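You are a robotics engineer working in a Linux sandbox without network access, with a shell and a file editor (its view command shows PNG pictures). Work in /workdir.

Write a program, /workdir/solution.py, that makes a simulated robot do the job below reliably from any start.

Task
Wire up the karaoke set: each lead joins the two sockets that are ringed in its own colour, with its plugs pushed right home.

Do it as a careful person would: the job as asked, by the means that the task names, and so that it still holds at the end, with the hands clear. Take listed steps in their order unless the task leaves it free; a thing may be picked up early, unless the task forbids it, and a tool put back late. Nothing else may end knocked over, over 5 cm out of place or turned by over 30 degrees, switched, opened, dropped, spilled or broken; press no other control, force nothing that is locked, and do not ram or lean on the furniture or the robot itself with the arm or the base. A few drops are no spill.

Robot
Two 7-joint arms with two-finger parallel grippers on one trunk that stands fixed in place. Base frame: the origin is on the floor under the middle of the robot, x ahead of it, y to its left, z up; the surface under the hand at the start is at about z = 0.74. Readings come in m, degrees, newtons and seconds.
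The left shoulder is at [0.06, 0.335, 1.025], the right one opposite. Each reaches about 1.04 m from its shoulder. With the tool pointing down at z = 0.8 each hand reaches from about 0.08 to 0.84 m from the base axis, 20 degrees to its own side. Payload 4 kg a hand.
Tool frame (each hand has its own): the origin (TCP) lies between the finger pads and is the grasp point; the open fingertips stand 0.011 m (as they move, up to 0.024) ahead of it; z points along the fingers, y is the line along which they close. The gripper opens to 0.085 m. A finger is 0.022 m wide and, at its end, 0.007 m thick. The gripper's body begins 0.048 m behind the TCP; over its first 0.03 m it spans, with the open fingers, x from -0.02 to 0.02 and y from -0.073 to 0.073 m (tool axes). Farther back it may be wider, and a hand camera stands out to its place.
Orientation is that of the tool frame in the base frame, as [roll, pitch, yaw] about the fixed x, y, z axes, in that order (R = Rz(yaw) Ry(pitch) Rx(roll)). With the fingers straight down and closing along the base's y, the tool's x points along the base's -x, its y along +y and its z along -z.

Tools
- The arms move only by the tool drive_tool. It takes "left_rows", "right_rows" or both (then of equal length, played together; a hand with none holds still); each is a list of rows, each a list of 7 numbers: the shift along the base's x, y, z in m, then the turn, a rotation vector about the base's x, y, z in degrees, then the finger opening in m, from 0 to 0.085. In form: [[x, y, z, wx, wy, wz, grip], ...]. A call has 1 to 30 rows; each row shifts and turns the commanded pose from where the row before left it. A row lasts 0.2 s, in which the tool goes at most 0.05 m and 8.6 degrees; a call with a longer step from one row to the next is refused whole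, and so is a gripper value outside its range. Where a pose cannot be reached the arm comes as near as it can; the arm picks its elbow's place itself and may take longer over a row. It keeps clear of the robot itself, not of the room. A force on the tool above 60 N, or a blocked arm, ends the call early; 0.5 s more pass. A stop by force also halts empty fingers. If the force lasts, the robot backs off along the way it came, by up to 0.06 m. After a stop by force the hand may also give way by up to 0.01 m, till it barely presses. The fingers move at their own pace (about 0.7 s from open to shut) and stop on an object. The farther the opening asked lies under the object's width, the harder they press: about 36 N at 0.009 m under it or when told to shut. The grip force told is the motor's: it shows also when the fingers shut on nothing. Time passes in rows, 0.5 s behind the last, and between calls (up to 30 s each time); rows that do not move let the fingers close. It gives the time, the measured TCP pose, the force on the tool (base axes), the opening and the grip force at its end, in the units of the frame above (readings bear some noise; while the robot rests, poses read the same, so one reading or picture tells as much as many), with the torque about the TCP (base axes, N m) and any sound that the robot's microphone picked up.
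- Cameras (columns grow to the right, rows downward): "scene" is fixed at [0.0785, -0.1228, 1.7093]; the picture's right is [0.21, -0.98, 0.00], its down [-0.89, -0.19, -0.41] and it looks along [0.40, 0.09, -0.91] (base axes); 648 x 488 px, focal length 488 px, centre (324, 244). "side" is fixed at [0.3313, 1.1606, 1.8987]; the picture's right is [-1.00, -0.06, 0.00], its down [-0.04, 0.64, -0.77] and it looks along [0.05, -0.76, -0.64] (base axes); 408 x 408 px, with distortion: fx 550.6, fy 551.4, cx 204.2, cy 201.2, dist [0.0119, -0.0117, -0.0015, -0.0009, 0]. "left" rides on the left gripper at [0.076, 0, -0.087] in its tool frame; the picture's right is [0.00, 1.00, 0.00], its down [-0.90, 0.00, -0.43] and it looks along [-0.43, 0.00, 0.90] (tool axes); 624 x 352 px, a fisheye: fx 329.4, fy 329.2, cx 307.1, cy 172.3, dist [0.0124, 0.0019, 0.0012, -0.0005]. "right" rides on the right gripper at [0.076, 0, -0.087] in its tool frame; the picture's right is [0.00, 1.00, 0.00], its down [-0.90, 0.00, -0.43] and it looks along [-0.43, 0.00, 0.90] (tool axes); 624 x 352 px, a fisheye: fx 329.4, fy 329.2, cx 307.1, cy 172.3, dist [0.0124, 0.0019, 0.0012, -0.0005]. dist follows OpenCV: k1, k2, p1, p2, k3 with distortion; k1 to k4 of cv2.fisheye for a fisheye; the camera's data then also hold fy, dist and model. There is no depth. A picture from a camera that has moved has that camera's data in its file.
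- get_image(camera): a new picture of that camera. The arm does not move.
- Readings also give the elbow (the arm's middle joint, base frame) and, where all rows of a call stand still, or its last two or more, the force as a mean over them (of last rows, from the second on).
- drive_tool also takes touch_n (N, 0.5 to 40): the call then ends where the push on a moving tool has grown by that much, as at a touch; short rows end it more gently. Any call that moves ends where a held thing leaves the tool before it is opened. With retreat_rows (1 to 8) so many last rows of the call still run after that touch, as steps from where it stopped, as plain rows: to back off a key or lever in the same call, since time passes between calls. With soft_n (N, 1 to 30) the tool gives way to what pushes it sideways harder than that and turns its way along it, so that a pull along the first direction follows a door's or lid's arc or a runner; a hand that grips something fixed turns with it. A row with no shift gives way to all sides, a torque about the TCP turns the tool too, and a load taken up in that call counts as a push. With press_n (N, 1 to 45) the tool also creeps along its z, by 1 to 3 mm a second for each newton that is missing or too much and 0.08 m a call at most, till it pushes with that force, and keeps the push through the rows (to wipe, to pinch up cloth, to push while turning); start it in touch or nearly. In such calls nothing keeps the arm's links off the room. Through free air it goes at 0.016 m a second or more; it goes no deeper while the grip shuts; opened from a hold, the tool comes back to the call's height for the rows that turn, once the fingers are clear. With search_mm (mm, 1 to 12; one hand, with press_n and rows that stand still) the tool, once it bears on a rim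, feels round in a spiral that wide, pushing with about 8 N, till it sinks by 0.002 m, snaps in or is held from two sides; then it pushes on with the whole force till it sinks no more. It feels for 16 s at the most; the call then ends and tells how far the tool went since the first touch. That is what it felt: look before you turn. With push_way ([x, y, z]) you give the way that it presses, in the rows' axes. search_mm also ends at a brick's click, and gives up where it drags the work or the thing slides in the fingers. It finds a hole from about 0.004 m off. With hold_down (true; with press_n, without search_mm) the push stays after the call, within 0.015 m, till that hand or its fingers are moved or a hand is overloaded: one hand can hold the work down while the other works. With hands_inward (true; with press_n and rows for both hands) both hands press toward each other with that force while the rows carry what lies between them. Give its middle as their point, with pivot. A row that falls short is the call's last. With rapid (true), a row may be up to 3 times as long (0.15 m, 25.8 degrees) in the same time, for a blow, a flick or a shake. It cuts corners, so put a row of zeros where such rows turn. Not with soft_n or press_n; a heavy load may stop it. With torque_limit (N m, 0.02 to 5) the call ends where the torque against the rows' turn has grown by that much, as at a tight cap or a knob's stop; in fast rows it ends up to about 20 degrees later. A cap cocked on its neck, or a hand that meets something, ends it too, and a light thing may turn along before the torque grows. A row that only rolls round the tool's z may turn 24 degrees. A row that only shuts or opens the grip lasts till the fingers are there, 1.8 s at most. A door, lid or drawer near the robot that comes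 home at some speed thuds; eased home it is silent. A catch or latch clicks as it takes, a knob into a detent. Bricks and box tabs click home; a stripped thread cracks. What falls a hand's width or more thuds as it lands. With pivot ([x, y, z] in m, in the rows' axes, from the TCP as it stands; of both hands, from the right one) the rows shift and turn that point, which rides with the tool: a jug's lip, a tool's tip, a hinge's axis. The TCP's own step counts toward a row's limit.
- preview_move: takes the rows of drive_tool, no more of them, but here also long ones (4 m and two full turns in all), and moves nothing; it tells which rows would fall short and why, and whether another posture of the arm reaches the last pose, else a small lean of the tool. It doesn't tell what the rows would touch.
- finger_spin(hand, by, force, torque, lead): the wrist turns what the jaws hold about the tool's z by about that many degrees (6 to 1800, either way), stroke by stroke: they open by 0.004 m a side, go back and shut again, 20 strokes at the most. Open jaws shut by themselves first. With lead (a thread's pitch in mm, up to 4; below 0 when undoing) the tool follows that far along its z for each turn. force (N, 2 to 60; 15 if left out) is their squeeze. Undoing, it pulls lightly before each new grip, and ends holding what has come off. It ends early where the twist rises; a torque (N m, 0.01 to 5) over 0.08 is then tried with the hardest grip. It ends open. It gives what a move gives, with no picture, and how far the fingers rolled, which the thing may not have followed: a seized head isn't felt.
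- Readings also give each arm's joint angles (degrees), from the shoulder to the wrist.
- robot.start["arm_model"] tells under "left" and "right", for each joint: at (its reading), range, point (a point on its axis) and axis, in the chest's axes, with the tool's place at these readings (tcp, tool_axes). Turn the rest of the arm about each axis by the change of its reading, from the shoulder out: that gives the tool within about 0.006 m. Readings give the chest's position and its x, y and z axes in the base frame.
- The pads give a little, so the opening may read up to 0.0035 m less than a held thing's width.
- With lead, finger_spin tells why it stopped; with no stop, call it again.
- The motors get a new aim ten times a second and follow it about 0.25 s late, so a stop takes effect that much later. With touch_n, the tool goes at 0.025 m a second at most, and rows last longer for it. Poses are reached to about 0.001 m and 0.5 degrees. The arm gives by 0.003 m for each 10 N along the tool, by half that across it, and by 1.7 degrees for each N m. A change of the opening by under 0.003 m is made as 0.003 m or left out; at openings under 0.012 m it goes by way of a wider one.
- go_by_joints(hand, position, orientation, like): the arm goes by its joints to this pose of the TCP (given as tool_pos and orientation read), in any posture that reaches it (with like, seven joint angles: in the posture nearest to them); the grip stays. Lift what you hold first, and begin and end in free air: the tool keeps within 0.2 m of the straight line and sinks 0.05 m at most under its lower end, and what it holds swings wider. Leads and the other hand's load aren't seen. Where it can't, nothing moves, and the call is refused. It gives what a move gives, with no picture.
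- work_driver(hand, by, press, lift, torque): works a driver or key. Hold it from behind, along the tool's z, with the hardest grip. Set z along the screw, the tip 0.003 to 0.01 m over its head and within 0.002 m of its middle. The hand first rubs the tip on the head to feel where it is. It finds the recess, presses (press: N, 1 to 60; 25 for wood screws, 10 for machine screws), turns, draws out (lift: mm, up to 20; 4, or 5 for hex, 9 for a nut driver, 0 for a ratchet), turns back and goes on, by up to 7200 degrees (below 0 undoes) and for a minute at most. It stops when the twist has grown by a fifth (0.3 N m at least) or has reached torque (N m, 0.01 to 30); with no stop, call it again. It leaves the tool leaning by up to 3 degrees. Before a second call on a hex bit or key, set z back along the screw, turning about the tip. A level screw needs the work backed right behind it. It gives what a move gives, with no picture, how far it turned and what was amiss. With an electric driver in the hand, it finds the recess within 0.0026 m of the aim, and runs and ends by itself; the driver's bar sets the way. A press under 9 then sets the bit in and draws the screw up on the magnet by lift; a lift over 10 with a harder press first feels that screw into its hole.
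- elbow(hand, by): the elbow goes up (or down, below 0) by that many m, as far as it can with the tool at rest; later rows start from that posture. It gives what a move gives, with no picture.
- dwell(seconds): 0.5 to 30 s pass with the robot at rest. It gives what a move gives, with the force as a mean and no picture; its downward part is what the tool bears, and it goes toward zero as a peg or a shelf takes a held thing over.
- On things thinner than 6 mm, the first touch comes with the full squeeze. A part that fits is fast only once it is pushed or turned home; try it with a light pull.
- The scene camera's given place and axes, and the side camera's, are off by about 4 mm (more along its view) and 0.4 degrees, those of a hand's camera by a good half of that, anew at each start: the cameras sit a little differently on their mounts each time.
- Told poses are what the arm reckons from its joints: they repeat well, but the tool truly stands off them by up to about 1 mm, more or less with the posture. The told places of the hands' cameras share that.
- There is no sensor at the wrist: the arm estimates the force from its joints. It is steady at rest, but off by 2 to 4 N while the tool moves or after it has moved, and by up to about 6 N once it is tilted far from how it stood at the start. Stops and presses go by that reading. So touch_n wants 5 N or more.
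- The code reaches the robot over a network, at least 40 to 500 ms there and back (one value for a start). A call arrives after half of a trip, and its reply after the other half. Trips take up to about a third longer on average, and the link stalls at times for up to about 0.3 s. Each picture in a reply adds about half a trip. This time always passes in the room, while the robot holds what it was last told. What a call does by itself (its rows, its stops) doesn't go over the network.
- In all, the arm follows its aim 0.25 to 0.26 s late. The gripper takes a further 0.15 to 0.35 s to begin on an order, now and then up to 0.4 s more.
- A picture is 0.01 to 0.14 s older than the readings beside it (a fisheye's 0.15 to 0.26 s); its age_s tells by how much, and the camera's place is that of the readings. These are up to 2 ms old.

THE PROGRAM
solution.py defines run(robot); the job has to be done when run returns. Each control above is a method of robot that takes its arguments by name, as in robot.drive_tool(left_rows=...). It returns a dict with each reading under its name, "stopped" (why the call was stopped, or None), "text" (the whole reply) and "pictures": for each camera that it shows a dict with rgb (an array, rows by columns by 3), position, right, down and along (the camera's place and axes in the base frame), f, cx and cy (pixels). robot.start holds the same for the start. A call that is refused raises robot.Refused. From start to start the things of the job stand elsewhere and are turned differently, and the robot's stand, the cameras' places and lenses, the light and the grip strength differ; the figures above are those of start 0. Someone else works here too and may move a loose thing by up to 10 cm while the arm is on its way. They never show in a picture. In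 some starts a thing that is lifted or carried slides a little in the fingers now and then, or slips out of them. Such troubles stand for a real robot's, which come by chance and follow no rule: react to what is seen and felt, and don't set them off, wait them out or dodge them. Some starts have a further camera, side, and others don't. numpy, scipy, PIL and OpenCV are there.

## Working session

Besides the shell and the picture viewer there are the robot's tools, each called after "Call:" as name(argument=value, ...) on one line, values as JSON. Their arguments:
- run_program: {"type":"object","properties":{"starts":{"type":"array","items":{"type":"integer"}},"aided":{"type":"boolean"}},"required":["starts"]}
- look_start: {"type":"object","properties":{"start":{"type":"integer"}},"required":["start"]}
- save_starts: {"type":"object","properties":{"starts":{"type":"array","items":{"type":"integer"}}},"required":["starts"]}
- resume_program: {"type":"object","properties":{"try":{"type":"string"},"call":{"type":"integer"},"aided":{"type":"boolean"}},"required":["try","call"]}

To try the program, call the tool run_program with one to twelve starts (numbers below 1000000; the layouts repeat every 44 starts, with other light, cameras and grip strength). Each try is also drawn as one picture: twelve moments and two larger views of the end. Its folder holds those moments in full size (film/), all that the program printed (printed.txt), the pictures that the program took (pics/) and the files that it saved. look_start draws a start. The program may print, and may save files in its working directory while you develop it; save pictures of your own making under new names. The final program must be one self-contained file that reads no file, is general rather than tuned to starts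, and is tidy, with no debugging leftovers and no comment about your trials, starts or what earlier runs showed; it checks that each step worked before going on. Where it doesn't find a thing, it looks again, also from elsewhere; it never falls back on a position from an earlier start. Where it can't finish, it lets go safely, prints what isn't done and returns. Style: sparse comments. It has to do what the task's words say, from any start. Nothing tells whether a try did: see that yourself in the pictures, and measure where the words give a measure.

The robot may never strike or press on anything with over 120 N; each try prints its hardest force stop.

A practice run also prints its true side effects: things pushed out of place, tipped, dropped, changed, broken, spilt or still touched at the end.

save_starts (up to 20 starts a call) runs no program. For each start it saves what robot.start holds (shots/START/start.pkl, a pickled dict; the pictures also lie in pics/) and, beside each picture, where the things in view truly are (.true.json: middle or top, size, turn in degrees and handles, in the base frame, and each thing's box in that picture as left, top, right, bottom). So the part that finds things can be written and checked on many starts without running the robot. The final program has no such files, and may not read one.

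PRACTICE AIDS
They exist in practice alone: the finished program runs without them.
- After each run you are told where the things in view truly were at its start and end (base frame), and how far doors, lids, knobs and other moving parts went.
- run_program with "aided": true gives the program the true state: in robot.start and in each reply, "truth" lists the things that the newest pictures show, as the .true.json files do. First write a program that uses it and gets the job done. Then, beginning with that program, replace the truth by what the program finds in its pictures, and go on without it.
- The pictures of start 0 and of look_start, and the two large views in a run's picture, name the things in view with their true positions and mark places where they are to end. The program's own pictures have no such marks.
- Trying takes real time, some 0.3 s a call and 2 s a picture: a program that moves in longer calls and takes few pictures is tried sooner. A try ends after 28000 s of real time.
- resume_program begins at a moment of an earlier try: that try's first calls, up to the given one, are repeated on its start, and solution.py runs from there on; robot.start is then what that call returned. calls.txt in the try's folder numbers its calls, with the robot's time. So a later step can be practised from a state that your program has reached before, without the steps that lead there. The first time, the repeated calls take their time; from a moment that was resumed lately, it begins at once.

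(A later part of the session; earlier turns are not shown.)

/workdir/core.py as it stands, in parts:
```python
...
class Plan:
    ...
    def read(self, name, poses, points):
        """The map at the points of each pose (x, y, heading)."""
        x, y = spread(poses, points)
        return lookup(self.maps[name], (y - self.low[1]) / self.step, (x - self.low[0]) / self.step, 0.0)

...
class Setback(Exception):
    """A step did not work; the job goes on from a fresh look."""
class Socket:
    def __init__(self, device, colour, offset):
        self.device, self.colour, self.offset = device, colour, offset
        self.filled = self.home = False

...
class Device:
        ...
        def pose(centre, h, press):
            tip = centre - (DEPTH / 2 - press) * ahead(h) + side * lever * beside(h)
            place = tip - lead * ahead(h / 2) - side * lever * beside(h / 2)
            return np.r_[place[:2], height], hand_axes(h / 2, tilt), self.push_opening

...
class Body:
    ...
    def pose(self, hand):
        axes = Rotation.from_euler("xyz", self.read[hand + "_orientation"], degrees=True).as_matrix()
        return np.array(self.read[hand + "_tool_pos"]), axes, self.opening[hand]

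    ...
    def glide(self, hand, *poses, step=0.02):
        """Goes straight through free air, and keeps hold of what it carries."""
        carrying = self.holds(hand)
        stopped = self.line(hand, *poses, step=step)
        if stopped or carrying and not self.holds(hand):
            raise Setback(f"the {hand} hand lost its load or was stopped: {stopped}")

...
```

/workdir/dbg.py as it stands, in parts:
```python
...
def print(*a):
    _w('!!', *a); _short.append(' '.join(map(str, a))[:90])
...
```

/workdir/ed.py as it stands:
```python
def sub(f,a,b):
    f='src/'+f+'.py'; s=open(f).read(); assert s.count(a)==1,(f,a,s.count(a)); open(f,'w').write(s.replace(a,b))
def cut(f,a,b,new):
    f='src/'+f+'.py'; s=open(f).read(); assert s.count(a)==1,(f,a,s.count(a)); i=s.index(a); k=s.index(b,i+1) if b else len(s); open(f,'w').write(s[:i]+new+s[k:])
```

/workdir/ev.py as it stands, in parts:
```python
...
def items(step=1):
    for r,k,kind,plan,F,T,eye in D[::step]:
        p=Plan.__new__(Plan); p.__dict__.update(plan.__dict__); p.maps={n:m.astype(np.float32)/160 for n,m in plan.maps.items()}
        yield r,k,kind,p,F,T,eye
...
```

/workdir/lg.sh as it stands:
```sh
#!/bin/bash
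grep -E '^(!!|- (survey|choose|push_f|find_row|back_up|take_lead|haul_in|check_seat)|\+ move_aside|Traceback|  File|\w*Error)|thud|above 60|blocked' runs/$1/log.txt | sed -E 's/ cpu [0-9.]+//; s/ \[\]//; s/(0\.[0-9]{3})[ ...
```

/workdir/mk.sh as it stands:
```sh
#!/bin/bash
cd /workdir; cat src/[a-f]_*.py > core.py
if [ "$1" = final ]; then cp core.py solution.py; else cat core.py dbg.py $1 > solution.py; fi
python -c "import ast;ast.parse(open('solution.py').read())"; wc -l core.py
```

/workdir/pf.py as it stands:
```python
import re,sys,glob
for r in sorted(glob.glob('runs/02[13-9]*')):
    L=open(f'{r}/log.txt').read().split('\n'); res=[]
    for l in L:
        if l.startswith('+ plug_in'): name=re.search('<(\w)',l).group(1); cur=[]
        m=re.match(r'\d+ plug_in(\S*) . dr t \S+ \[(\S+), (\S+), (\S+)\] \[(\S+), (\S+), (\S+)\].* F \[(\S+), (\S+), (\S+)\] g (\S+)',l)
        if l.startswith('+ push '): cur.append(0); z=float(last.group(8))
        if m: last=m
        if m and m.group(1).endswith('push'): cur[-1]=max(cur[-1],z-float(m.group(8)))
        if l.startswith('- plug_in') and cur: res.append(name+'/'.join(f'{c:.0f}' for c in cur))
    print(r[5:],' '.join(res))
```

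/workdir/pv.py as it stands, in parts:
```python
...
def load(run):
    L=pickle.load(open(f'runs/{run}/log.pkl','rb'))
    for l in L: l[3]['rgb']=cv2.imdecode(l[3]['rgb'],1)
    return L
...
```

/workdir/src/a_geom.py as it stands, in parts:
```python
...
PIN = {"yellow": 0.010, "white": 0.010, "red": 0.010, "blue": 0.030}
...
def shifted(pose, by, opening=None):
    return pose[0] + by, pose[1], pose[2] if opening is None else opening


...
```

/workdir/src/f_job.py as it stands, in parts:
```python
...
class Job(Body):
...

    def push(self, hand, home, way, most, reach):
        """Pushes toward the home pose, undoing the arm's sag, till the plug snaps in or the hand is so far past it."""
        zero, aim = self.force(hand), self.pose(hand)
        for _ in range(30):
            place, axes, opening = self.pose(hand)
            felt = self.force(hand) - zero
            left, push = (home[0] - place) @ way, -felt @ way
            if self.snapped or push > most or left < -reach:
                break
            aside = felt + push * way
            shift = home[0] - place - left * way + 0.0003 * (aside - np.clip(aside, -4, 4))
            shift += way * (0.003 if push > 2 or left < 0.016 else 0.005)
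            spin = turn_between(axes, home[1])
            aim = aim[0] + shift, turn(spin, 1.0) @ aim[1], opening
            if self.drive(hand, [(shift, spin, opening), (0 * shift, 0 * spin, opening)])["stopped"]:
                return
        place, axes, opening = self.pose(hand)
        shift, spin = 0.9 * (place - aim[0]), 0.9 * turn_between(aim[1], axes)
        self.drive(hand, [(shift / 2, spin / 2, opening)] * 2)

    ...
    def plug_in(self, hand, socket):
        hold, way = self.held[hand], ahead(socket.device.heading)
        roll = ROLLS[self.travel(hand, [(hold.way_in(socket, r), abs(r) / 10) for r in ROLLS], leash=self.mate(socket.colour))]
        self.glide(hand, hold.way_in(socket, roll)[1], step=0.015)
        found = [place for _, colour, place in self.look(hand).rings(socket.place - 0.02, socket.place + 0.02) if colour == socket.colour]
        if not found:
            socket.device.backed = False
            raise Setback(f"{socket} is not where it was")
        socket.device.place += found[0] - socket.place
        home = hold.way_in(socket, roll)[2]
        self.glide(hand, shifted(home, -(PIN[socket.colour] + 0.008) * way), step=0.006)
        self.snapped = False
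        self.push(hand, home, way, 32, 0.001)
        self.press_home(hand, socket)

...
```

```bash
cd /workdir && cat > sl.py <<'E'
import pickle,glob,sys,numpy as np
from scipy.spatial.transform import Rotation as Ro
np.set_printoptions(precision=1,suppress=True)
def rel(l):
    n,tag,h,pic,rd,tr=l
    p=np.array(rd[h+'_tool_pos']); R=Ro.from_euler('xyz',rd[h+'_orientation'],degrees=True).as_matrix()
    P=[t for t in tr or [] if 'plug' in t['name']]
    if not P: return None
    t=min(P,key=lambda t:np.linalg.norm(np.array(t['centre'])-p))
    return (np.array(t['centre'])-p)@R*1000,t['tilt']
for r in sorted(glob.glob('runs/'+sys.argv[1])):
    L=pickle.load(open(r+'/log.pkl','rb')); out=[]; mv=[]
    for a,b in zip(L,L[1:]):
        if a[1]=='pick' and b[1]=='plug_in':
            x,y=rel(a),rel(b)
            if x and y: out.append(f'{(y[0]-x[0])[0]:.0f},{(y[0]-x[0])[2]:.0f},{y[1]-90}')
    last={}
    for k,l in enumerate(L):
        for t in l[5] or []:
            if 'plug' in t['name'] or 'lead' in t['name']: continue
            c=np.array(t['centre'])
            if t['name'] in last and np.linalg.norm(c-last[t['name']])>0.004 and 'back_up' not in l[1]: mv.append((k,l[1],t['name'],((c-last[t['name']])*1000).round()))
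            last[t['name']]=c
    print(r[5:],' | '.join(out),mv)
E
python sl.py '02[013]*'
```

```text
020_start10 -1,1,0 | 1,-0,0 | 1,-0,4 | 1,-1,0 | 1,1,0 | 2,1,0 | 2,1,0 | 1,0,0 []
020_start12 -0,-1,0 | -2,-0,0 | -1,-1,0 | -2,-1,1 | -0,0,0 | -0,-0,0 | 0,-0,-4 | 1,0,-8 [(77, 'plug_in', 'small screen', array([-3., -4.,  0.]))]
020_start4  []
020_start5 -0,0,0 | 0,-0,1 | 0,-1,0 | 0,-0,1 | -1,-1,0 | 0,-1,0 | 1,0,0 []
020_start7 -0,-2,0 | -2,-1,0 | 1,-2,0 | 0,-2,0 | 1,-0,0 | 0,0,0 | 1,0,0 | 0,0,0 []
020_start8 0,-1,0 | -0,-1,0 | 0,-0,0 | -0,-0,0 | 1,0,0 | -1,-1,0 | -1,-1,0 | 0,-0,0 | -1,0,-3 | -1,-0,0 | -1,-1,0 [(45, 'plug_in>check_seat', 'powered speaker', array([-26., -24.,   0.]))]
021_start11 -1,-1,0 | 0,-0,0 | -1,-0,0 | 0,-1,0 | 1,-0,0 | 1,-0,0 | 1,-1,0 | 1,-0,0 []
021_start12 -1,-1,2 | -1,-1,0 | -1,-1,-2 | -2,-1,0 | -0,-0,0 | -1,1,0 | 1,-0,-1 | -0,-0,0 [(63, 'move_aside>take_lead', 'disc player', array([-7.,  6.,  0.]))]
021_start13 -1,0,0 | 0,-0,0 | -0,-1,0 | -0,0,0 | 0,0,0 | 1,-0,0 | -2,-0,0 | 0,-1,0 []
021_start4 -0,-0,0 | -0,0,0 | -1,-0,0 | -1,-1,0 | 1,-1,0 | 2,0,2 | 0,-0,0 | 2,-0,0 []
021_start5 -0,-0,0 | 1,-1,5 | -0,-0,1 | 1,0,0 | -0,-0,4 | 1,-0,0 | 1,-0,0 | 1,-0,0 []
021_start6 1,-0,0 | 1,-1,0 | 1,0,0 | 1,1,0 | 1,0,0 | -0,1,0 | -1,1,0 | 1,-0,0 []
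021_start8 0,-0,-1 | 1,-0,0 | 1,0,0 | 1,-1,0 | -1,-1,0 | -0,-0,0 | -1,-0,0 | -1,-0,0 []
021_start9 -0,0,0 | 0,-0,0 | 0,1,0 | 0,-0,0 | 1,-1,0 | 1,-1,0 | 1,-0,0 | 1,-0,0 []
023_start0 0,1,0 | 1,-1,-1 | 1,-0,0 | 2,-1,0 | 1,-0,0 | 1,-0,0 | 0,1,0 | 1,-1,0 []
023_start10 -0,1,0 | 0,0,-1 | 1,-0,0 | 1,1,0 | 1,1,0 | 2,2,0 | 1,1,2 | 2,1,0 []
023_start14 -1,-1,0 | -1,-0,0 | -1,-0,0 | -2,-0,0 | -0,-1,0 | -0,0,0 | -2,0,0 | -1,-1,0 []
023_start16 -1,-1,0 | 1,0,0 | -1,-1,0 | -0,-0,0 | 1,1,0 | 0,1,0 | 1,-0,0 | 0,-1,0 []
023_start20 2,-0,0 | 0,-1,0 | 1,0,0 | 1,-1,0 | -0,-1,0 | 1,-0,0 | 1,1,0 | -0,0,-11 []
023_start22 -0,0,0 | -0,-0,0 | -1,-1,0 | 0,-0,0 | 1,-1,0 | 0,-1,0 | 1,0,0 | -1,-1,0 []
023_start25 -1,-0,1 | 0,1,0 | 0,-1,0 | 0,-0,0 | 1,-1,0 | 0,-0,2 | -0,0,0 | -0,-1,0 []
023_start28 1,1,0 | 2,-1,0 | 1,0,0 | 3,2,0 | 1,-0,0 | 0,-1,0 | 1,-1,0 | 1,-0,0 []
023_start29 0,-1,0 | 0,0,0 | 0,-1,1 | -1,-1,0 | 1,0,0 | 2,-0,0 | 2,0,0 | 1,0,0 []
023_start7 -0,-3,0 | -3,-1,0 | -1,-1,0 | 1,-2,1 | 0,-0,1 | 1,-0,0 | -0,-0,0 | 1,0,1 []
```

```bash
cd /workdir && n=$(grep -n "PIC 44 " runs/020_start8/log.txt | cut -d: -f1); sed -n "$((n-4)),$((n+30))p" runs/020_start8/log.txt | cut -c1-260; cat runs/020_start8/printed.txt | cut -c1-600
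```

```text
- pick None [<white@speaker [0.7112, -0.1904]>] cpu 0.4  {'left': 8.955676988463874e-05, 'right': 0.002776259866423801}
+ plug_in [left <white@speaker [0.7112, -0.1904]>]
216 plug_in l dr t 434.2 [0.6542, -0.1899, 0.8348] [-179.7, -44.8, -0.2] F [1.4, 2.5, -0.1] g 0.0127 38.1   
217 plug_in l dr t 435.6 [0.6533, -0.1917, 0.8014] [-179.8, -44.9, 0.1] F [1.8, 1.2, 0.5] g 0.0127 38.0   
218 plug_in PIC 44 left
219 plug_in l dr t 437.5 [0.667, -0.1912, 0.8012] [179.2, -44.8, 0.8] F [0.1, 2.3, 0.1] g 0.0127 38.1   
+ push [left [_ _ 0.0000] _ 36]
220 plug_in>push l dr t 438.8 [0.6721, -0.1912, 0.8008] [-179.7, -44.8, 0.0] F [0.4, 1.7, 1.0] g 0.0127 37.7   
221 plug_in>push l dr t 440.0 [0.6752, -0.1907, 0.8011] [-179.6, -44.9, -0.5] F [1.1, 1.6, 1.2] g 0.0127 37.9   
222 plug_in>push l dr t 441.2 [0.6768, -0.1919, 0.8017] [179.7, -44.8, 0.5] F [-0.4, 2.0, 1.2] g 0.0127 37.7   
223 plug_in>push l dr t 442.4 [0.6781, -0.1921, 0.8015] [179.7, -44.7, 0.5] F [-3.7, 2.7, 2.2] g 0.0127 37.7   
224 plug_in>push l dr t 443.6 [0.6793, -0.1918, 0.8012] [-179.9, -45.0, -0.3] F [-6.9, 3.6, 3.9] g 0.0127 37.8   
225 plug_in>push l dr t 444.8 [0.6806, -0.1921, 0.8018] [-179.8, -44.3, 0.2] F [-10.6, 4.5, 4.5] g 0.0127 37.9   
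226 plug_in>push l dr t 446.1 [0.6812, -0.1921, 0.7999] [-179.9, -44.6, 0.2] F [-13.5, 4.3, 5.2] g 0.0127 37.4   
227 plug_in>push l dr t 447.3 [0.6815, -0.192, 0.7997] [-179.8, -44.5, 0.1] F [-17.0, 5.1, 4.3] g 0.0127 38.0   
228 plug_in>push l dr t 448.6 [0.6819, -0.192, 0.7995] [180.0, -44.4, -0.1] F [-20.5, 6.4, 4.3] g 0.0127 37.8   
229 plug_in>push l dr t 449.8 [0.6824, -0.192, 0.7995] [-179.9, -44.2, -0.2] F [-23.7, 6.4, 3.0] g 0.0127 37.7   
230 plug_in>push l dr t 451.1 [0.6841, -0.1919, 0.7991] [179.7, -45.0, 0.3] F [-24.5, 5.5, 2.0] g 0.0127 37.8   
231 plug_in>push l dr t 452.2 [0.6865, -0.1916, 0.7997] [179.8, -45.1, 0.0] F [1.2, 2.1, -0.7] g 0.0127 37.9  stopped in row 2 (left hand): the force on the tool passed its limit at 60 N (the readings are from after the stop); the commanded pose is now the mea
232 plug_in>push l dr t 453.5 [0.6865, -0.1919, 0.7999] [-179.7, -44.6, 0.0] F [-4.4, 3.0, 0.0] g 0.0127 38.0   
233 plug_in>push l dr t 454.7 [0.6866, -0.1918, 0.8] [-179.9, -44.4, 0.1] F [-7.6, 3.2, 0.1] g 0.0127 38.2   
234 plug_in>push l dr t 455.9 [0.6866, -0.1917, 0.7999] [179.9, -44.6, 0.1] F [-13.1, 4.3, 0.4] g 0.0127 37.5   
235 plug_in>push l dr t 457.1 [0.6866, -0.1919, 0.7999] [-180.0, -44.6, 0.1] F [-18.2, 7.0, 1.4] g 0.0127 38.0   
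236 plug_in>push l dr t 458.4 [0.6866, -0.1921, 0.8] [-179.4, -44.5, -0.4] F [-18.2, 5.3, 0.1] g 0.0127 38.3   
237 plug_in>push l dr t 459.6 [0.6867, -0.1929, 0.7999] [180.0, -44.8, 0.2] F [-20.1, 4.5, -1.3] g 0.0127 37.7   
238 plug_in>push l dr t 460.8 [0.6867, -0.1933, 0.8] [179.8, -44.6, 0.1] F [-19.7, 3.4, -9.8] g 0.0127 38.0   
239 plug_in>push l dr t 462.0 [0.6868, -0.1934, 0.8002] [179.6, -44.4, 0.4] F [-35.5, 6.2, 0.2] g 0.0127 37.0   
240 plug_in>push l dr t 463.8 [0.6867, -0.1938, 0.8002] [-179.9, -44.6, -0.1] F [-1.4, 3.8, 1.2] g 0.0127 37.5  stopped in row 2 (left hand): the force on the tool passed its limit at 60 N (the readings are from after the stop); the commanded pose is now the m
241 plug_in>push l dr t 465.1 [0.6867, -0.1937, 0.8001] [-180.0, -44.8, -0.1] F [-5.6, 2.2, 1.7] g 0.0127 38.2   
242 plug_in>push l dr t 466.3 [0.6867, -0.1936, 0.8002] [179.9, -44.6, -0.3] F [-7.8, 0.7, 0.5] g 0.0127 37.5   
243 plug_in>push l dr t 467.5 [0.6868, -0.1938, 0.8002] [179.8, -44.4, 0.4] F [-10.6, -0.6, -0.3] g 0.0127 37.6   
244 plug_in>push l dr t 468.7 [0.6868, -0.1935, 0.8002] [179.8, -44.5, -0.1] F [-13.4, -1.9, -0.8] g 0.0127 37.9   
245 plug_in>push l dr t 469.9 [0.6867, -0.1935, 0.8001] [-179.8, -44.8, 0.0] F [-18.9, -2.6, -0.1] g 0.0127 38.1   
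246 plug_in>push l dr t 471.2 [0.6867, -0.193, 0.8002] [-179.8, -44.7, -0.1] F [-22.9, -0.9, -1.6] g 0.0127 38.0   
247 plug_in>push l dr t 472.4 [0.6866, -0.1925, 0.8003] [179.7, -44.5, 0.2] F [-18.9, -4.5, -7.2] g 0.0127 37.6   
the red socket of the player is not where it was | behind False | the plug did not go home in the white socket of the speaker | the white socket of the speaker is not where it was cpu 28
```

```bash
cd /workdir && cat > pm.py <<'E'
import re,sys,glob,numpy as np
R={'b':[], 'r':[]}
for r in sorted(glob.glob('runs/02[13]*')):
    L=open(f'{r}/log.txt').read().split('\n')
    for l in L:
        if l.startswith('+ plug_in'): name=re.search(r'<(\w)',l).group(1); cur=[]; st=0
        m=re.match(r'\d+ plug_in(\S*) . dr t \S+ \[(\S+), (\S+), (\S+)\] \[(\S+), (\S+), (\S+)\].* F \[(\S+), (\S+), (\S+)\] g (\S+)',l)
        if l.startswith('+ push '):
            st+=1
            if st==1: z=float(last.group(8)); x0=float(last.group(2))
        if m: last=m
        if m and m.group(1)=='>push': cur.append((1000*(float(m.group(2))-x0)-8,z-float(m.group(8))))
        if l.startswith('- plug_in') and cur:
            R['b' if name=='b' else 'r'].append([next((d for d,f in cur if f>t),99) for t in (6,10,14,18)])
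for k,v in R.items():
    v=np.array(v); print(k,len(v)); print(np.sort(v,0)[:8].round(1).T); print(np.median(v,0))
E
python pm.py
```

```text
b 36
[[ 8.7 11.5 12.3 12.4 13.3 13.4 13.6 14.1]
 [12.7 14.9 15.9 17.1 17.3 17.9 17.9 17.9]
 [16.9 18.  18.2 18.2 18.4 18.8 18.9 19.4]
 [17.5 18.6 18.9 19.4 20.2 20.3 20.3 20.5]]
[17.9  19.6  21.65 22.4 ]
r 108
[[2.1 2.3 2.3 2.3 2.4 2.8 2.9 3. ]
 [3.  3.3 3.4 3.6 3.6 3.9 4.  4.1]
 [3.4 3.8 4.5 4.5 4.5 4.8 5.  5. ]
 [4.  4.6 5.1 5.4 5.5 5.5 5.6 6. ]]
[ 5.3   6.85  8.6  99.  ]
```

```bash
cd /workdir && python - <<'E'
from ed import *
sub('f_job','''    def push(self, hand, home, way, most, reach):
        """Pushes toward the home pose, undoing the arm's sag, till the plug snaps in or the hand is so far past it."""
''','''    def push(self, hand, home, way, most, reach, entry=np.inf):
        """Pushes toward the home pose, undoing the arm's sag, till the plug snaps in or the hand is so far past it.

        Farther from home than entry, the pin has to go in lightly."""
''')
sub('f_job','if self.snapped or push > most or left < -reach:','if self.snapped or push > (14 if left > entry else most) or left < -reach:')
sub('f_job','''        self.snapped = False
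        self.push(hand, home, way, 32, 0.001)
''','''        self.snapped, entry = False, np.inf if socket.missed else 0.75 * PIN[socket.colour]
        self.push(hand, home, way, 32, 0.0, entry)
        socket.missed = not self.snapped and (home[0] - self.pose(hand)[0]) @ way > entry
        if socket.missed:
            self.glide(hand, shifted(self.pose(hand), -0.025 * way))
            raise Setback(f"the pin met the panel beside {socket}")
''')
sub('d_set','self.filled = self.home = False','self.filled = self.home = self.missed = False')
E
./mk.sh
```

```text
1332 core.py
```

Call:
run_program(starts=[59,61,62,63,65,67,68,70,71,100012])

```text
start 59: the program ran to its end; ended at 644 s after 353 calls; force stops 0; side effects: none; picture: runs/024_start59/film.png
truly, at the start (base frame, m): yellow lead middle [0.596, 0.116, 0.743]; yellow plug middle [0.506, 0.015, 0.746], turned -40.0 degrees; yellow plug middle [0.548, -0.02, 0.746], turned -40.0 degrees; white lead middle [0.451, 0.135, 0.743]; white plug middle [0.395, 0.006, 0.746], turned -12.0 degrees; white plug middle [0.449, -0.005, 0.746], turned -12.0 degrees; red lead middle [0.379, -0.346, 0.742]; red plug middle [0.426, -0.213, 0.746], turned -31.0 degrees; red plug middle [0.473, -0.241, 0.746], turned -31.0 degrees; blue lead middle [0.524, -0.266, 0.743]; blue plug middle [0.494, -0.119, 0.747], turned 1.0 degrees; blue plug middle [0.549, -0.117, 0.747], turned 1.0 degrees; small screen middle [0.732, 0.192, 0.853], turned -89.0 degrees; disc player middle [0.735, 0.0, 0.777], turned -90.0 degrees; powered speaker middle [0.735, -0.195, 0.865], turned -90.0 degrees
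truly, at the end (base frame, m): yellow lead middle [0.514, 0.13, 0.762]; yellow plug middle [0.646, 0.162, 0.782], turned -90.0 degrees; yellow plug middle [0.647, 0.055, 0.781], turned -90.0 degrees; white lead middle [0.525, -0.068, 0.759]; white plug middle [0.646, 0.0, 0.781], turned 91.0 degrees; white plug middle [0.646, -0.143, 0.781], turned 91.0 degrees; red lead middle [0.565, -0.183, 0.762]; red plug middle [0.646, -0.194, 0.781], turned -91.0 degrees; red plug middle [0.646, -0.055, 0.782], turned -88.0 degrees; blue lead middle [0.512, -0.284, 0.757]; blue plug middle [0.656, -0.247, 0.782], turned -90.0 degrees; blue plug middle [0.656, -0.338, 0.782], turned -90.0 degrees; powered speaker middle [0.736, -0.195, 0.865], turned -90.0 degrees; small screen middle [0.736, 0.193, 0.853], turned -90.0 degrees; desk microphone middle [0.736, -0.338, 0.876], turned -90.0 degrees
the fingers came down on something cpu 32

start 61: the program ran to its end; ended at 627 s after 332 calls; force stops 0; side effects: none; picture: runs/024_start61/film.png
truly, at the start (base frame, m): yellow lead middle [0.492, 0.231, 0.743]; yellow plug middle [0.479, 0.091, 0.746], turned 6.0 degrees; yellow plug middle [0.534, 0.097, 0.746], turned 6.0 degrees; white lead middle [0.381, 0.125, 0.743]; white plug middle [0.385, -0.015, 0.746], turned 13.0 degrees; white plug middle [0.439, -0.003, 0.746], turned 13.0 degrees; red lead middle [0.445, -0.261, 0.743]; red plug middle [0.415, -0.123, 0.746], turned 1.0 degrees; red plug middle [0.47, -0.123, 0.746], turned 1.0 degrees; blue lead middle [0.559, -0.194, 0.743]; blue plug middle [0.569, -0.044, 0.747], turned -14.0 degrees; blue plug middle [0.622, -0.057, 0.747], turned -14.0 degrees; powered speaker middle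 [0.735, -0.195, 0.865], turned -90.0 degrees; small screen middle [0.724, 0.206, 0.853], turned -84.0 degrees; desk microphone middle [0.727, -0.349, 0.876], turned -97.0 degrees; disc player middle [0.735, 0.0, 0.777], turned -90.0 degrees
truly, at the end (base frame, m): yellow lead middle [0.512, 0.123, 0.758]; yellow plug middle [0.645, 0.057, 0.781], turned 90.0 degrees; yellow plug middle [0.647, 0.177, 0.782], turned 90.0 degrees; white lead middle [0.526, -0.069, 0.76]; white plug middle [0.646, 0.002, 0.782], turned 89.0 degrees; white plug middle [0.646, -0.142, 0.781], turned 88.0 degrees; red lead middle [0.525, -0.127, 0.757]; red plug middle [0.646, -0.194, 0.781], turned -91.0 degrees; red plug middle [0.646, -0.053, 0.782], turned -89.0 degrees; blue lead middle [0.527, -0.319, 0.758]; blue plug middle [0.656, -0.351, 0.782], turned -90.0 degrees; blue plug middle [0.656, -0.247, 0.782], turned -90.0 degrees; powered speaker middle [0.736, -0.195, 0.865], turned -90.0 degrees; small screen middle [0.736, 0.207, 0.853], turned -90.0 degrees; desk microphone middle [0.736, -0.351, 0.876], turned -90.0 degrees
behind True | behind True | behind True cpu 25

start 62: the program ran to its end; ended at 706 s after 356 calls; force stops 0; side effects: none; picture: runs/024_start62/film.png
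truly, at the start (base frame, m): yellow lead middle [0.548, 0.101, 0.743]; yellow plug middle [0.564, -0.038, 0.746], turned 18.0 degrees; yellow plug middle [0.617, -0.021, 0.746], turned 18.0 degrees; white lead middle [0.456, 0.039, 0.743]; white plug middle [0.464, -0.101, 0.746], turned 15.0 degrees; white plug middle [0.518, -0.087, 0.746], turned 15.0 degrees; red lead middle [0.469, -0.371, 0.743]; red plug middle [0.449, -0.232, 0.746], turned -3.0 degrees; red plug middle [0.504, -0.235, 0.746], turned -3.0 degrees; blue lead middle [0.655, -0.377, 0.743]; blue plug middle [0.609, -0.234, 0.747], turned 7.0 degrees; blue plug middle [0.664, -0.227, 0.747], turned 7.0 degrees; powered speaker middle [0.785, -0.245, 0.865], turned -90.0 degrees; desk microphone middle [0.785, -0.388, 0.876], turned -90.0 degrees; small screen middle [0.785, 0.14, 0.853], turned -90.0 degrees; disc player middle [0.785, -0.05, 0.777], turned -90.0 degrees
truly, at the end (base frame, m): yellow lead middle [0.562, 0.062, 0.76]; yellow plug middle [0.697, 0.005, 0.783], turned 90.0 degrees; yellow plug middle [0.697, 0.11, 0.782], turned 90.0 degrees; white lead middle [0.575, -0.118, 0.762]; white plug middle [0.697, -0.05, 0.782], turned 90.0 degrees; white plug middle [0.697, -0.192, 0.782], turned 90.0 degrees; red lead middle [0.563, -0.172, 0.758]; red plug middle [0.696, -0.105, 0.781], turned -90.0 degrees; red plug middle [0.696, -0.244, 0.782], turned -90.0 degrees; blue lead middle [0.569, -0.336, 0.759]; blue plug middle [0.706, -0.388, 0.782], turned -90.0 degrees; blue plug middle [0.706, -0.296, 0.782], turned -90.0 degrees; powered speaker middle [0.786, -0.244, 0.865], turned -90.0 degrees; desk microphone middle [0.786, -0.388, 0.876], turned -90.0 degrees
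behind True cpu 31

start 63: the program ran to its end; ended at 624 s after 340 calls; force stops 0; side effects: none; picture: runs/024_start63/film.png
truly, at the start (base frame, m): yellow lead middle [0.541, 0.079, 0.743]; yellow plug middle [0.5, -0.055, 0.746], turned -6.0 degrees; yellow plug middle [0.554, -0.061, 0.746], turned -6.0 degrees; white lead middle [0.46, -0.018, 0.743]; white plug middle [0.419, -0.153, 0.746], turned -6.0 degrees; white plug middle [0.474, -0.158, 0.746], turned -6.0 degrees; red lead middle [0.439, -0.385, 0.743]; red plug middle [0.41, -0.248, 0.746], turned 1.0 degrees; red plug middle [0.465, -0.247, 0.746], turned 1.0 degrees; blue lead middle [0.599, -0.301, 0.743]; blue plug middle [0.537, -0.164, 0.747], turned 14.0 degrees; blue plug middle [0.59, -0.151, 0.747], turned 14.0 degrees; powered speaker middle [0.725, -0.296, 0.865], turned -92.0 degrees; desk microphone middle [0.725, -0.441, 0.876], turned -89.0 degrees; small screen middle [0.735, 0.09, 0.853], turned -90.0 degrees
truly, at the end (base frame, m): yellow lead middle [0.512, 0.011, 0.759]; yellow plug middle [0.647, -0.046, 0.782], turned 90.0 degrees; yellow plug middle [0.646, 0.06, 0.781], turned 91.0 degrees; white lead middle [0.525, -0.171, 0.76]; white plug middle [0.646, -0.102, 0.782], turned 91.0 degrees; white plug middle [0.647, -0.244, 0.781], turned 90.0 degrees; red lead middle [0.525, -0.231, 0.758]; red plug middle [0.647, -0.296, 0.782], turned -90.0 degrees; red plug middle [0.646, -0.157, 0.781], turned -89.0 degrees; blue lead middle [0.559, -0.449, 0.759]; blue plug middle [0.657, -0.441, 0.782], turned -90.0 degrees; blue plug middle [0.656, -0.348, 0.782], turned -90.0 degrees; powered speaker middle [0.736, -0.296, 0.865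], turned -90.0 degrees; desk microphone middle [0.736, -0.441, 0.876], turned -90.0 degrees
behind True cpu 31

start 65: the program ran to its end; ended at 614 s after 340 calls; force stops 0; side effects: none; picture: runs/024_start65/film.png
truly, at the start (base frame, m): yellow lead middle [0.563, 0.093, 0.743]; yellow plug middle [0.54, -0.046, 0.746], turned 2.0 degrees; yellow plug middle [0.595, -0.045, 0.746], turned 2.0 degrees; white lead middle [0.368, 0.051, 0.74]; white plug middle [0.43, -0.075, 0.746], turned 38.0 degrees; white plug middle [0.474, -0.042, 0.746], turned 38.0 degrees; red lead middle [0.5, -0.276, 0.743]; red plug middle [0.409, -0.169, 0.746], turned 29.0 degrees; red plug middle [0.457, -0.142, 0.746], turned 29.0 degrees; blue lead middle [0.649, -0.419, 0.775]; blue plug middle [0.578, -0.306, 0.747], turned 21.0 degrees; blue plug middle [0.613, -0.284, 0.747], turned 30.0 degrees; powered speaker middle [0.735, -0.295, 0.865], turned -90.0 degrees; desk microphone middle [0.731, -0.441, 0.876], turned -94.0 degrees; small screen middle [0.725, 0.098, 0.853], turned -87.0 degrees
truly, at the end (base frame, m): yellow lead middle [0.511, 0.015, 0.76]; yellow plug middle [0.646, -0.045, 0.783], turned 90.0 degrees; yellow plug middle [0.646, 0.067, 0.781], turned 90.0 degrees; white lead middle [0.513, -0.166, 0.759]; white plug middle [0.646, -0.242, 0.781], turned 91.0 degrees; white plug middle [0.646, -0.1, 0.782], turned 90.0 degrees; red lead middle [0.525, -0.229, 0.759]; red plug middle [0.647, -0.293, 0.782], turned -91.0 degrees; red plug middle [0.646, -0.155, 0.781], turned -89.0 degrees; blue lead middle [0.532, -0.42, 0.765]; blue plug middle [0.657, -0.442, 0.782], turned -90.0 degrees; blue plug middle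 [0.656, -0.346, 0.782], turned -89.0 degrees; powered speaker middle [0.736, -0.294, 0.865], turned -90.0 degrees; desk microphone middle [0.736, -0.442, 0.876], turned -90.0 degrees
behind True | behind True cpu 30

start 67: the program ran to its end; ended at 579 s after 347 calls; force stops 0; side effects: none; picture: runs/024_start67/film.png
truly, at the start (base frame, m): yellow lead middle [0.571, 0.286, 0.743]; yellow plug middle [0.557, 0.146, 0.746], turned 6.0 degrees; yellow plug middle [0.612, 0.152, 0.746], turned 6.0 degrees; white lead middle [0.382, 0.264, 0.743]; white plug middle [0.391, 0.123, 0.746], turned 15.0 degrees; white plug middle [0.444, 0.138, 0.746], turned 15.0 degrees; red lead middle [0.479, -0.232, 0.743]; red plug middle [0.398, -0.118, 0.746], turned 24.0 degrees; red plug middle [0.448, -0.095, 0.746], turned 24.0 degrees; blue lead middle [0.597, -0.258, 0.743]; blue plug middle [0.529, -0.14, 0.747], turned 38.0 degrees; blue plug middle [0.572, -0.106, 0.747], turned 38.0 degrees; powered speaker middle [0.735, -0.195, 0.865], turned -90.0 degrees; desk microphone middle [0.705, -0.357, 0.876], turned -103.0 degrees; small screen middle [0.735, 0.19, 0.853], turned -90.0 degrees; disc player middle [0.735, 0.0, 0.777], turned -90.0 degrees
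truly, at the end (base frame, m): yellow lead middle [0.52, 0.114, 0.76]; yellow plug middle [0.647, 0.16, 0.782], turned 90.0 degrees; yellow plug middle [0.646, 0.056, 0.783], turned 90.0 degrees; white lead middle [0.525, -0.068, 0.759]; white plug middle [0.646, 0.001, 0.781], turned 91.0 degrees; white plug middle [0.647, -0.143, 0.782], turned 90.0 degrees; red lead middle [0.525, -0.129, 0.758]; red plug middle [0.647, -0.194, 0.781], turned -91.0 degrees; red plug middle [0.646, -0.054, 0.782], turned -89.0 degrees; blue lead middle [0.533, -0.333, 0.759]; blue plug middle [0.656, -0.359, 0.782], turned -90.0 degrees; blue plug middle [0.657, -0.247, 0.782], turned -90.0 degrees; powered speaker middle [0.736, -0.195, 0.865], turned -90.0 degrees; small screen middle [0.736, 0.19, 0.853], turned -90.0 degrees; desk microphone middle [0.736, -0.359, 0.876], turned -90.0 degrees
behind True cpu 29

start 68: the program ran to its end; ended at 558 s after 321 calls; force stops 0; side effects: none; picture: runs/024_start68/film.png
truly, at the start (base frame, m): yellow lead middle [0.615, 0.134, 0.743]; yellow plug middle [0.548, 0.01, 0.746], turned -17.0 degrees; yellow plug middle [0.601, -0.006, 0.746], turned -17.0 degrees; white lead middle [0.499, 0.248, 0.743]; white plug middle [0.459, 0.114, 0.746], turned -5.0 degrees; white plug middle [0.514, 0.108, 0.746], turned -5.0 degrees; red lead middle [0.501, -0.328, 0.743]; red plug middle [0.46, -0.194, 0.746], turned 6.0 degrees; red plug middle [0.515, -0.188, 0.746], turned 6.0 degrees; blue lead middle [0.639, -0.384, 0.743]; blue plug middle [0.58, -0.245, 0.747], turned 13.0 degrees; blue plug middle [0.633, -0.233, 0.747], turned 13.0 degrees; powered speaker middle [0.772, -0.246, 0.865],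 turned -92.0 degrees; desk microphone middle [0.785, -0.388, 0.876], turned -90.0 degrees; small screen middle [0.774, 0.149, 0.853], turned -83.0 degrees
truly, at the end (base frame, m): yellow lead middle [0.562, 0.068, 0.758]; yellow plug middle [0.696, 0.005, 0.781], turned 91.0 degrees; yellow plug middle [0.697, 0.12, 0.782], turned 90.0 degrees; white lead middle [0.574, -0.118, 0.759]; white plug middle [0.696, -0.05, 0.781], turned 90.0 degrees; white plug middle [0.697, -0.19, 0.781], turned 89.0 degrees; red lead middle [0.575, -0.179, 0.758]; red plug middle [0.696, -0.243, 0.781], turned -91.0 degrees; red plug middle [0.697, -0.105, 0.782], turned -89.0 degrees; blue lead middle [0.569, -0.336, 0.758]; blue plug middle [0.707, -0.388, 0.782], turned -90.0 degrees; blue plug middle [0.706, -0.295, 0.782], turned -90.0 degrees; powered speaker middle [0.786, -0.243, 0.865], turned -90.0 degrees; desk microphone middle [0.786, -0.388, 0.876], turned -90.0 degrees
behind True cpu 26

start 70: the program ran to its end; ended at 711 s after 337 calls; force stops 0; side effects: none; picture: runs/024_start70/film.png
truly, at the start (base frame, m): yellow lead middle [0.514, 0.264, 0.743]; yellow plug middle [0.544, 0.127, 0.746], turned 24.0 degrees; yellow plug middle [0.594, 0.149, 0.746], turned 24.0 degrees; white lead middle [0.498, 0.118, 0.743]; white plug middle [0.541, -0.011, 0.746], turned 22.0 degrees; white plug middle [0.592, 0.01, 0.746], turned 22.0 degrees; red lead middle [0.441, -0.17, 0.743]; red plug middle [0.425, -0.03, 0.746], turned -5.0 degrees; red plug middle [0.48, -0.035, 0.746], turned -5.0 degrees; blue lead middle [0.539, -0.276, 0.743]; blue plug middle [0.529, -0.125, 0.747], turned -7.0 degrees; blue plug middle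 [0.583, -0.132, 0.747], turned -7.0 degrees; powered speaker middle [0.725, -0.193, 0.865], turned -90.0 degrees; small screen middle [0.733, 0.193, 0.853], turned -90.0 degrees
truly, at the end (base frame, m): yellow lead middle [0.511, 0.113, 0.758]; yellow plug middle [0.646, 0.055, 0.782], turned 90.0 degrees; yellow plug middle [0.645, 0.163, 0.781], turned 90.0 degrees; white lead middle [0.513, -0.076, 0.76]; white plug middle [0.647, -0.141, 0.782], turned 90.0 degrees; white plug middle [0.646, -0.001, 0.782], turned 91.0 degrees; red lead middle [0.513, -0.126, 0.759]; red plug middle [0.646, -0.055, 0.782], turned -90.0 degrees; red plug middle [0.645, -0.193, 0.782], turned -90.0 degrees; blue lead middle [0.511, -0.287, 0.759]; blue plug middle [0.656, -0.245, 0.782], turned -90.0 degrees; blue plug middle [0.656, -0.338, 0.782], turned -90.0 degrees; powered speaker middle [0.736, -0.193, 0.865], turned -90.0 degrees; small screen middle [0.736, 0.193, 0.853], turned -90.0 degrees; desk microphone middle [0.736, -0.338, 0.876], turned -90.0 degrees
behind True | behind True | behind True | behind True cpu 24

start 71: the program ran to its end; ended at 823 s after 415 calls; force stops 0; side effects: none; picture: runs/024_start71/film.png
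truly, at the start (base frame, m): yellow lead middle [0.496, 0.136, 0.743]; yellow plug middle [0.544, 0.004, 0.746], turned 31.0 degrees; yellow plug middle [0.591, 0.033, 0.746], turned 31.0 degrees; white lead middle [0.353, 0.238, 0.733]; white plug middle [0.388, 0.103, 0.746], turned 28.0 degrees; white plug middle [0.436, 0.129, 0.746], turned 29.0 degrees; red lead middle [0.456, -0.23, 0.743]; red plug middle [0.414, -0.096, 0.746], turned 6.0 degrees; red plug middle [0.469, -0.09, 0.746], turned 6.0 degrees; blue lead middle [0.59, -0.302, 0.743]; blue plug middle [0.544, -0.159, 0.747], turned 7.0 degrees; blue plug middle [0.599, -0.152, 0.747], turned 7.0 degrees; small screen middle [0.717, 0.196, 0.853], turned -86.0 degrees; powered speaker middle [0.735, -0.195, 0.865], turned -90.0 degrees; disc player middle [0.735, 0.0, 0.777], turned -90.0 degrees; desk microphone middle [0.722, -0.336, 0.876], turned -89.0 degrees
truly, at the end (base frame, m): yellow lead middle [0.511, 0.115, 0.759]; yellow plug middle [0.646, 0.055, 0.782], turned 90.0 degrees; yellow plug middle [0.645, 0.166, 0.781], turned 91.0 degrees; white lead middle [0.525, -0.069, 0.762]; white plug middle [0.646, 0.0, 0.782], turned 92.0 degrees; white plug middle [0.646, -0.143, 0.783], turned 91.0 degrees; red lead middle [0.514, -0.125, 0.759]; red plug middle [0.646, -0.055, 0.782], turned -90.0 degrees; red plug middle [0.647, -0.195, 0.782], turned -90.0 degrees; blue lead middle [0.519, -0.301, 0.759]; blue plug middle [0.656, -0.335, 0.782], turned -90.0 degrees; blue plug middle [0.656, -0.247, 0.782], turned -90.0 degrees; powered speaker middle [0.736, -0.195, 0.865], turned -90.0 degrees; small screen middle [0.736, 0.197, 0.853], turned -90.0 degrees; desk microphone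 middle [0.736, -0.335, 0.876], turned -90.0 degrees
behind True | behind True | behind True | no loose white plug is in sight | no loose white plug is in sight | behind True cpu 35

start 100012: the program ran to its end; ended at 707 s after 328 calls; force stops 0; side effects: none; picture: runs/024_start100012/film.png
truly, at the start (base frame, m): yellow lead middle [0.471, 0.194, 0.743]; yellow plug middle [0.439, 0.057, 0.746], turned -2.0 degrees; yellow plug middle [0.494, 0.055, 0.746], turned -2.0 degrees; white lead middle [0.395, 0.034, 0.743]; white plug middle [0.367, -0.1, 0.746], turned -7.0 degrees; white plug middle [0.422, -0.107, 0.746], turned -7.0 degrees; red lead middle [0.442, -0.349, 0.743]; red plug middle [0.363, -0.234, 0.746], turned 23.0 degrees; red plug middle [0.413, -0.212, 0.746], turned 23.0 degrees; blue lead middle [0.56, -0.408, 0.743]; blue plug middle [0.515, -0.264, 0.747], turned 7.0 degrees; blue plug middle [0.57, -0.258, 0.747], turned 7.0 degrees; small screen middle [0.685, 0.14, 0.853], turned -90.0 degrees; disc player middle [0.685, -0.05, 0.777], turned -90.0 degrees; powered speaker middle [0.685, -0.245, 0.865], turned -90.0 degrees; desk microphone middle [0.685, -0.388, 0.876], turned -90.0 degrees
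truly, at the end (base frame, m): yellow lead middle [0.461, 0.064, 0.758]; yellow plug middle [0.596, 0.004, 0.781], turned 90.0 degrees; yellow plug middle [0.596, 0.11, 0.782], turned 90.0 degrees; white lead middle [0.546, -0.189, 0.78]; white plug middle [0.596, -0.051, 0.782], turned 92.0 degrees; white plug middle [0.596, -0.193, 0.781], turned 89.0 degrees; red lead middle [0.474, -0.18, 0.759]; red plug middle [0.595, -0.245, 0.782], turned -90.0 degrees; red plug middle [0.597, -0.106, 0.781], turned -89.0 degrees; blue lead middle [0.468, -0.341, 0.76]; blue plug middle [0.606, -0.388, 0.782], turned -90.0 degrees; blue plug middle [0.607, -0.297, 0.782], turned -90.0 degrees; powered speaker middle [0.686, -0.245, 0.865], turned -90.0 degrees; small screen middle [0.686, 0.14, 0.853], turned -90.0 degrees; desk microphone middle [0.686, -0.388, 0.876], turned -90.0 degrees
 cpu 31
```

View /workdir/runs/024_start100012/film.png

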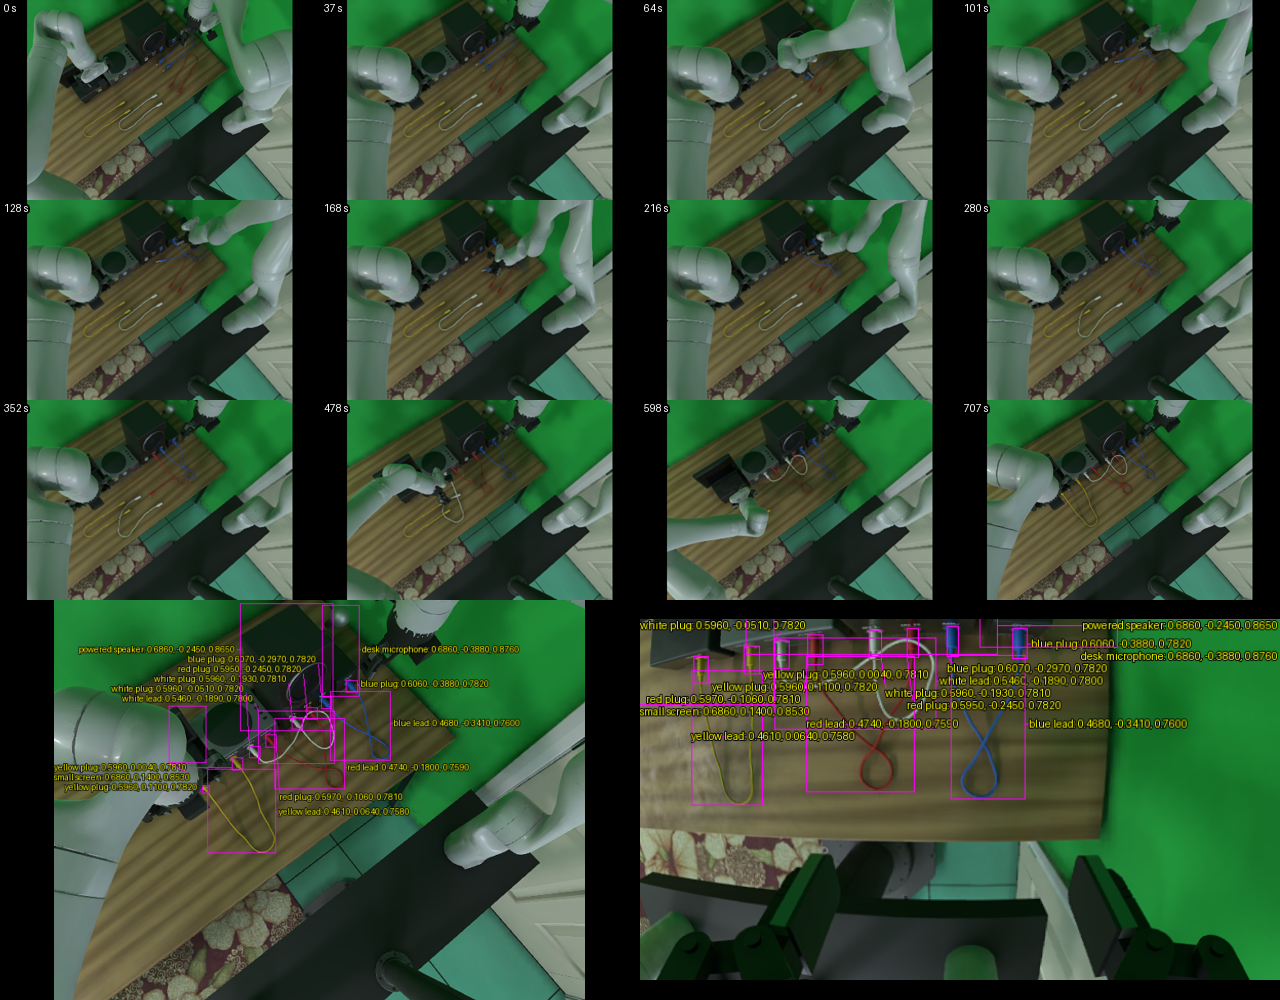

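View /workdir/runs/024_start71/film.png

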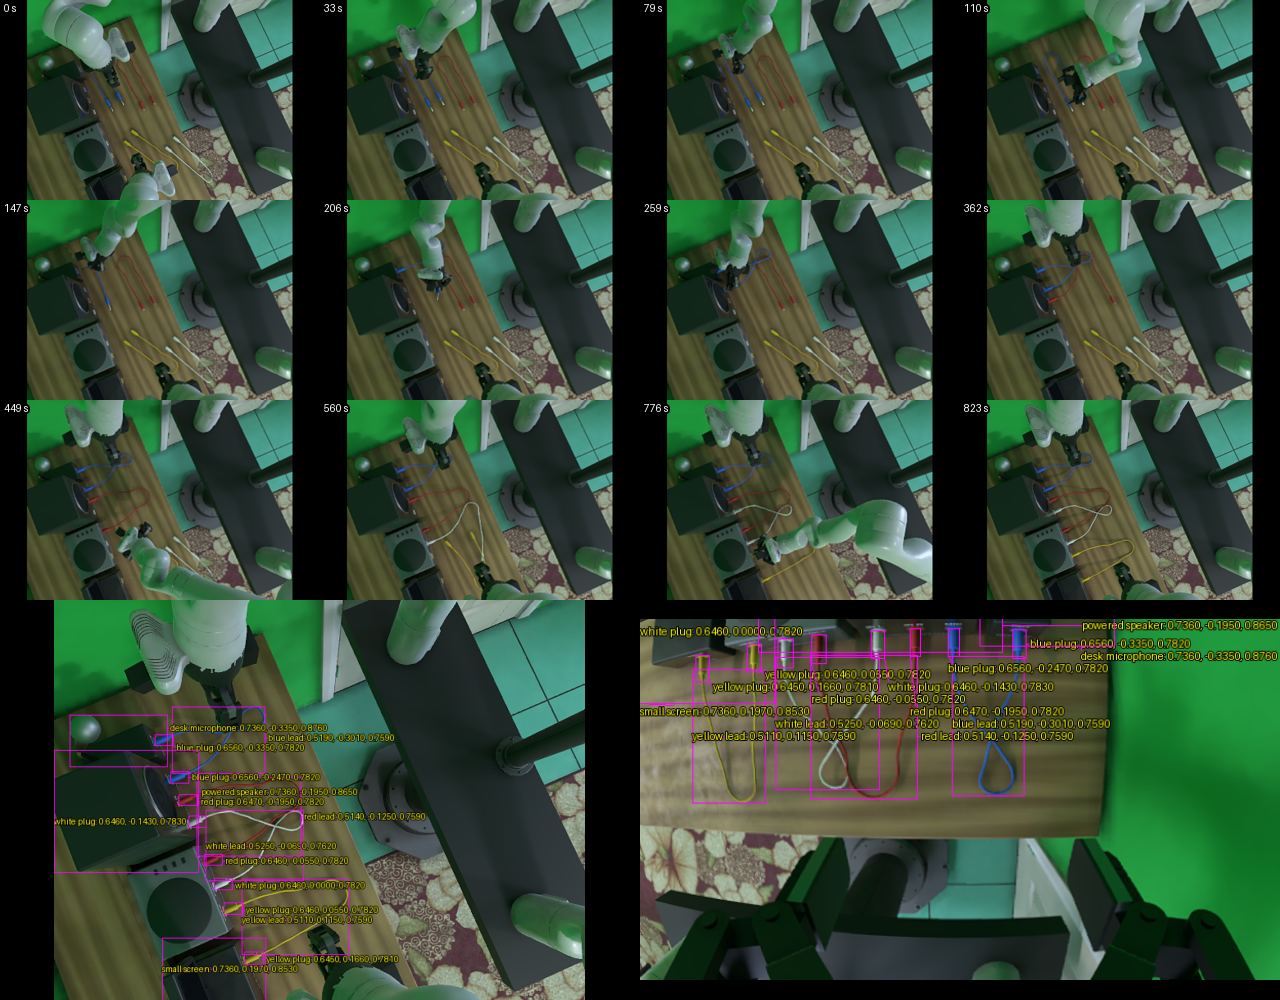

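```bash
cd /workdir; ./lg.sh 024_start71 170 | grep -B8 -A8 "no loose" | head -40; python pf.py 2>/dev/null | grep ^024; grep -h "heard" runs/024_*/log.txt | sed -E 's/.*(heard[^]]*).*/\1/' | sort | uniq -c
```

```text
+ move_aside [<y[.552, -.009] h-59 s.79>]
- take_lead left  
- survey [<y[.480, .037] h-56 s.78> <y[.598, .019] h-59 s.78> <w[.394, .088] h-62 s.85> <w[.444, .115] h-58 s.57>]  
- choose [right 45 <w@player [.663, -.000]> 0]  
- check_seat .004 [<w@player [.663, -.000]>]  
- push_from_behind True [<w@player [.663, -.000]>]  
- check_seat .001 [<w@player [.663, -.000]>]  
- survey [<y[.477, .028] h-84 s.79> <y[.594, .021] h-68 s.78>]  
!! no loose w plug is in sight
- survey [<y[.477, .028] h-84 s.78> <y[.594, .021] h-67 s.78>]  
!! no loose w plug is in sight
- survey [<y[.477, .029] h-84 s.78> <y[.594, .021] h-68 s.78>]  
- take_lead left  
- haul_in None [<w@player [.663, -.000]>]  
- survey [<y[.593, .020] h-70 s.77> <w[.510, .129] h93 s.87>]  
- choose [right 52 <w@speaker [.664, -.141]> 0]  
- check_seat .004 [<w@speaker [.664, -.143]>]  
- push_from_behind True [<w@speaker [.664, -.143]>]  
- check_seat .001 [<w@speaker [.664, -.143]>]  
024_start100012 b25 b13 r9 r14 w16 w10 y10 y15
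024_start59 b18 b27 r10 r17 w9 w26 y26 y11
024_start61 b26/21 b10 r21 r25/20 w25/17 w19 y13 y13
024_start62 b18 b12 r20 r52/14 w21 w20 y24 y23
024_start63 b19 b13 r22 r14 w9 w21 y23 y21/20
024_start65 b25 b21/22 r17 r15 w9 w21 y20 y21/17
024_start67 b29 b13 r18 r13 w12 w21 y22 y22/43
024_start68 b16 b20/26 r20 r16 w17 w13 y16 y20
024_start70 b16/18 b14/20 r13 r14/12 w18/16 w14 y16 y24
024_start71 b19 b11 r21/17 r20/16 w35/16 w35/26 y16 y22
     80 heard: snap'
```

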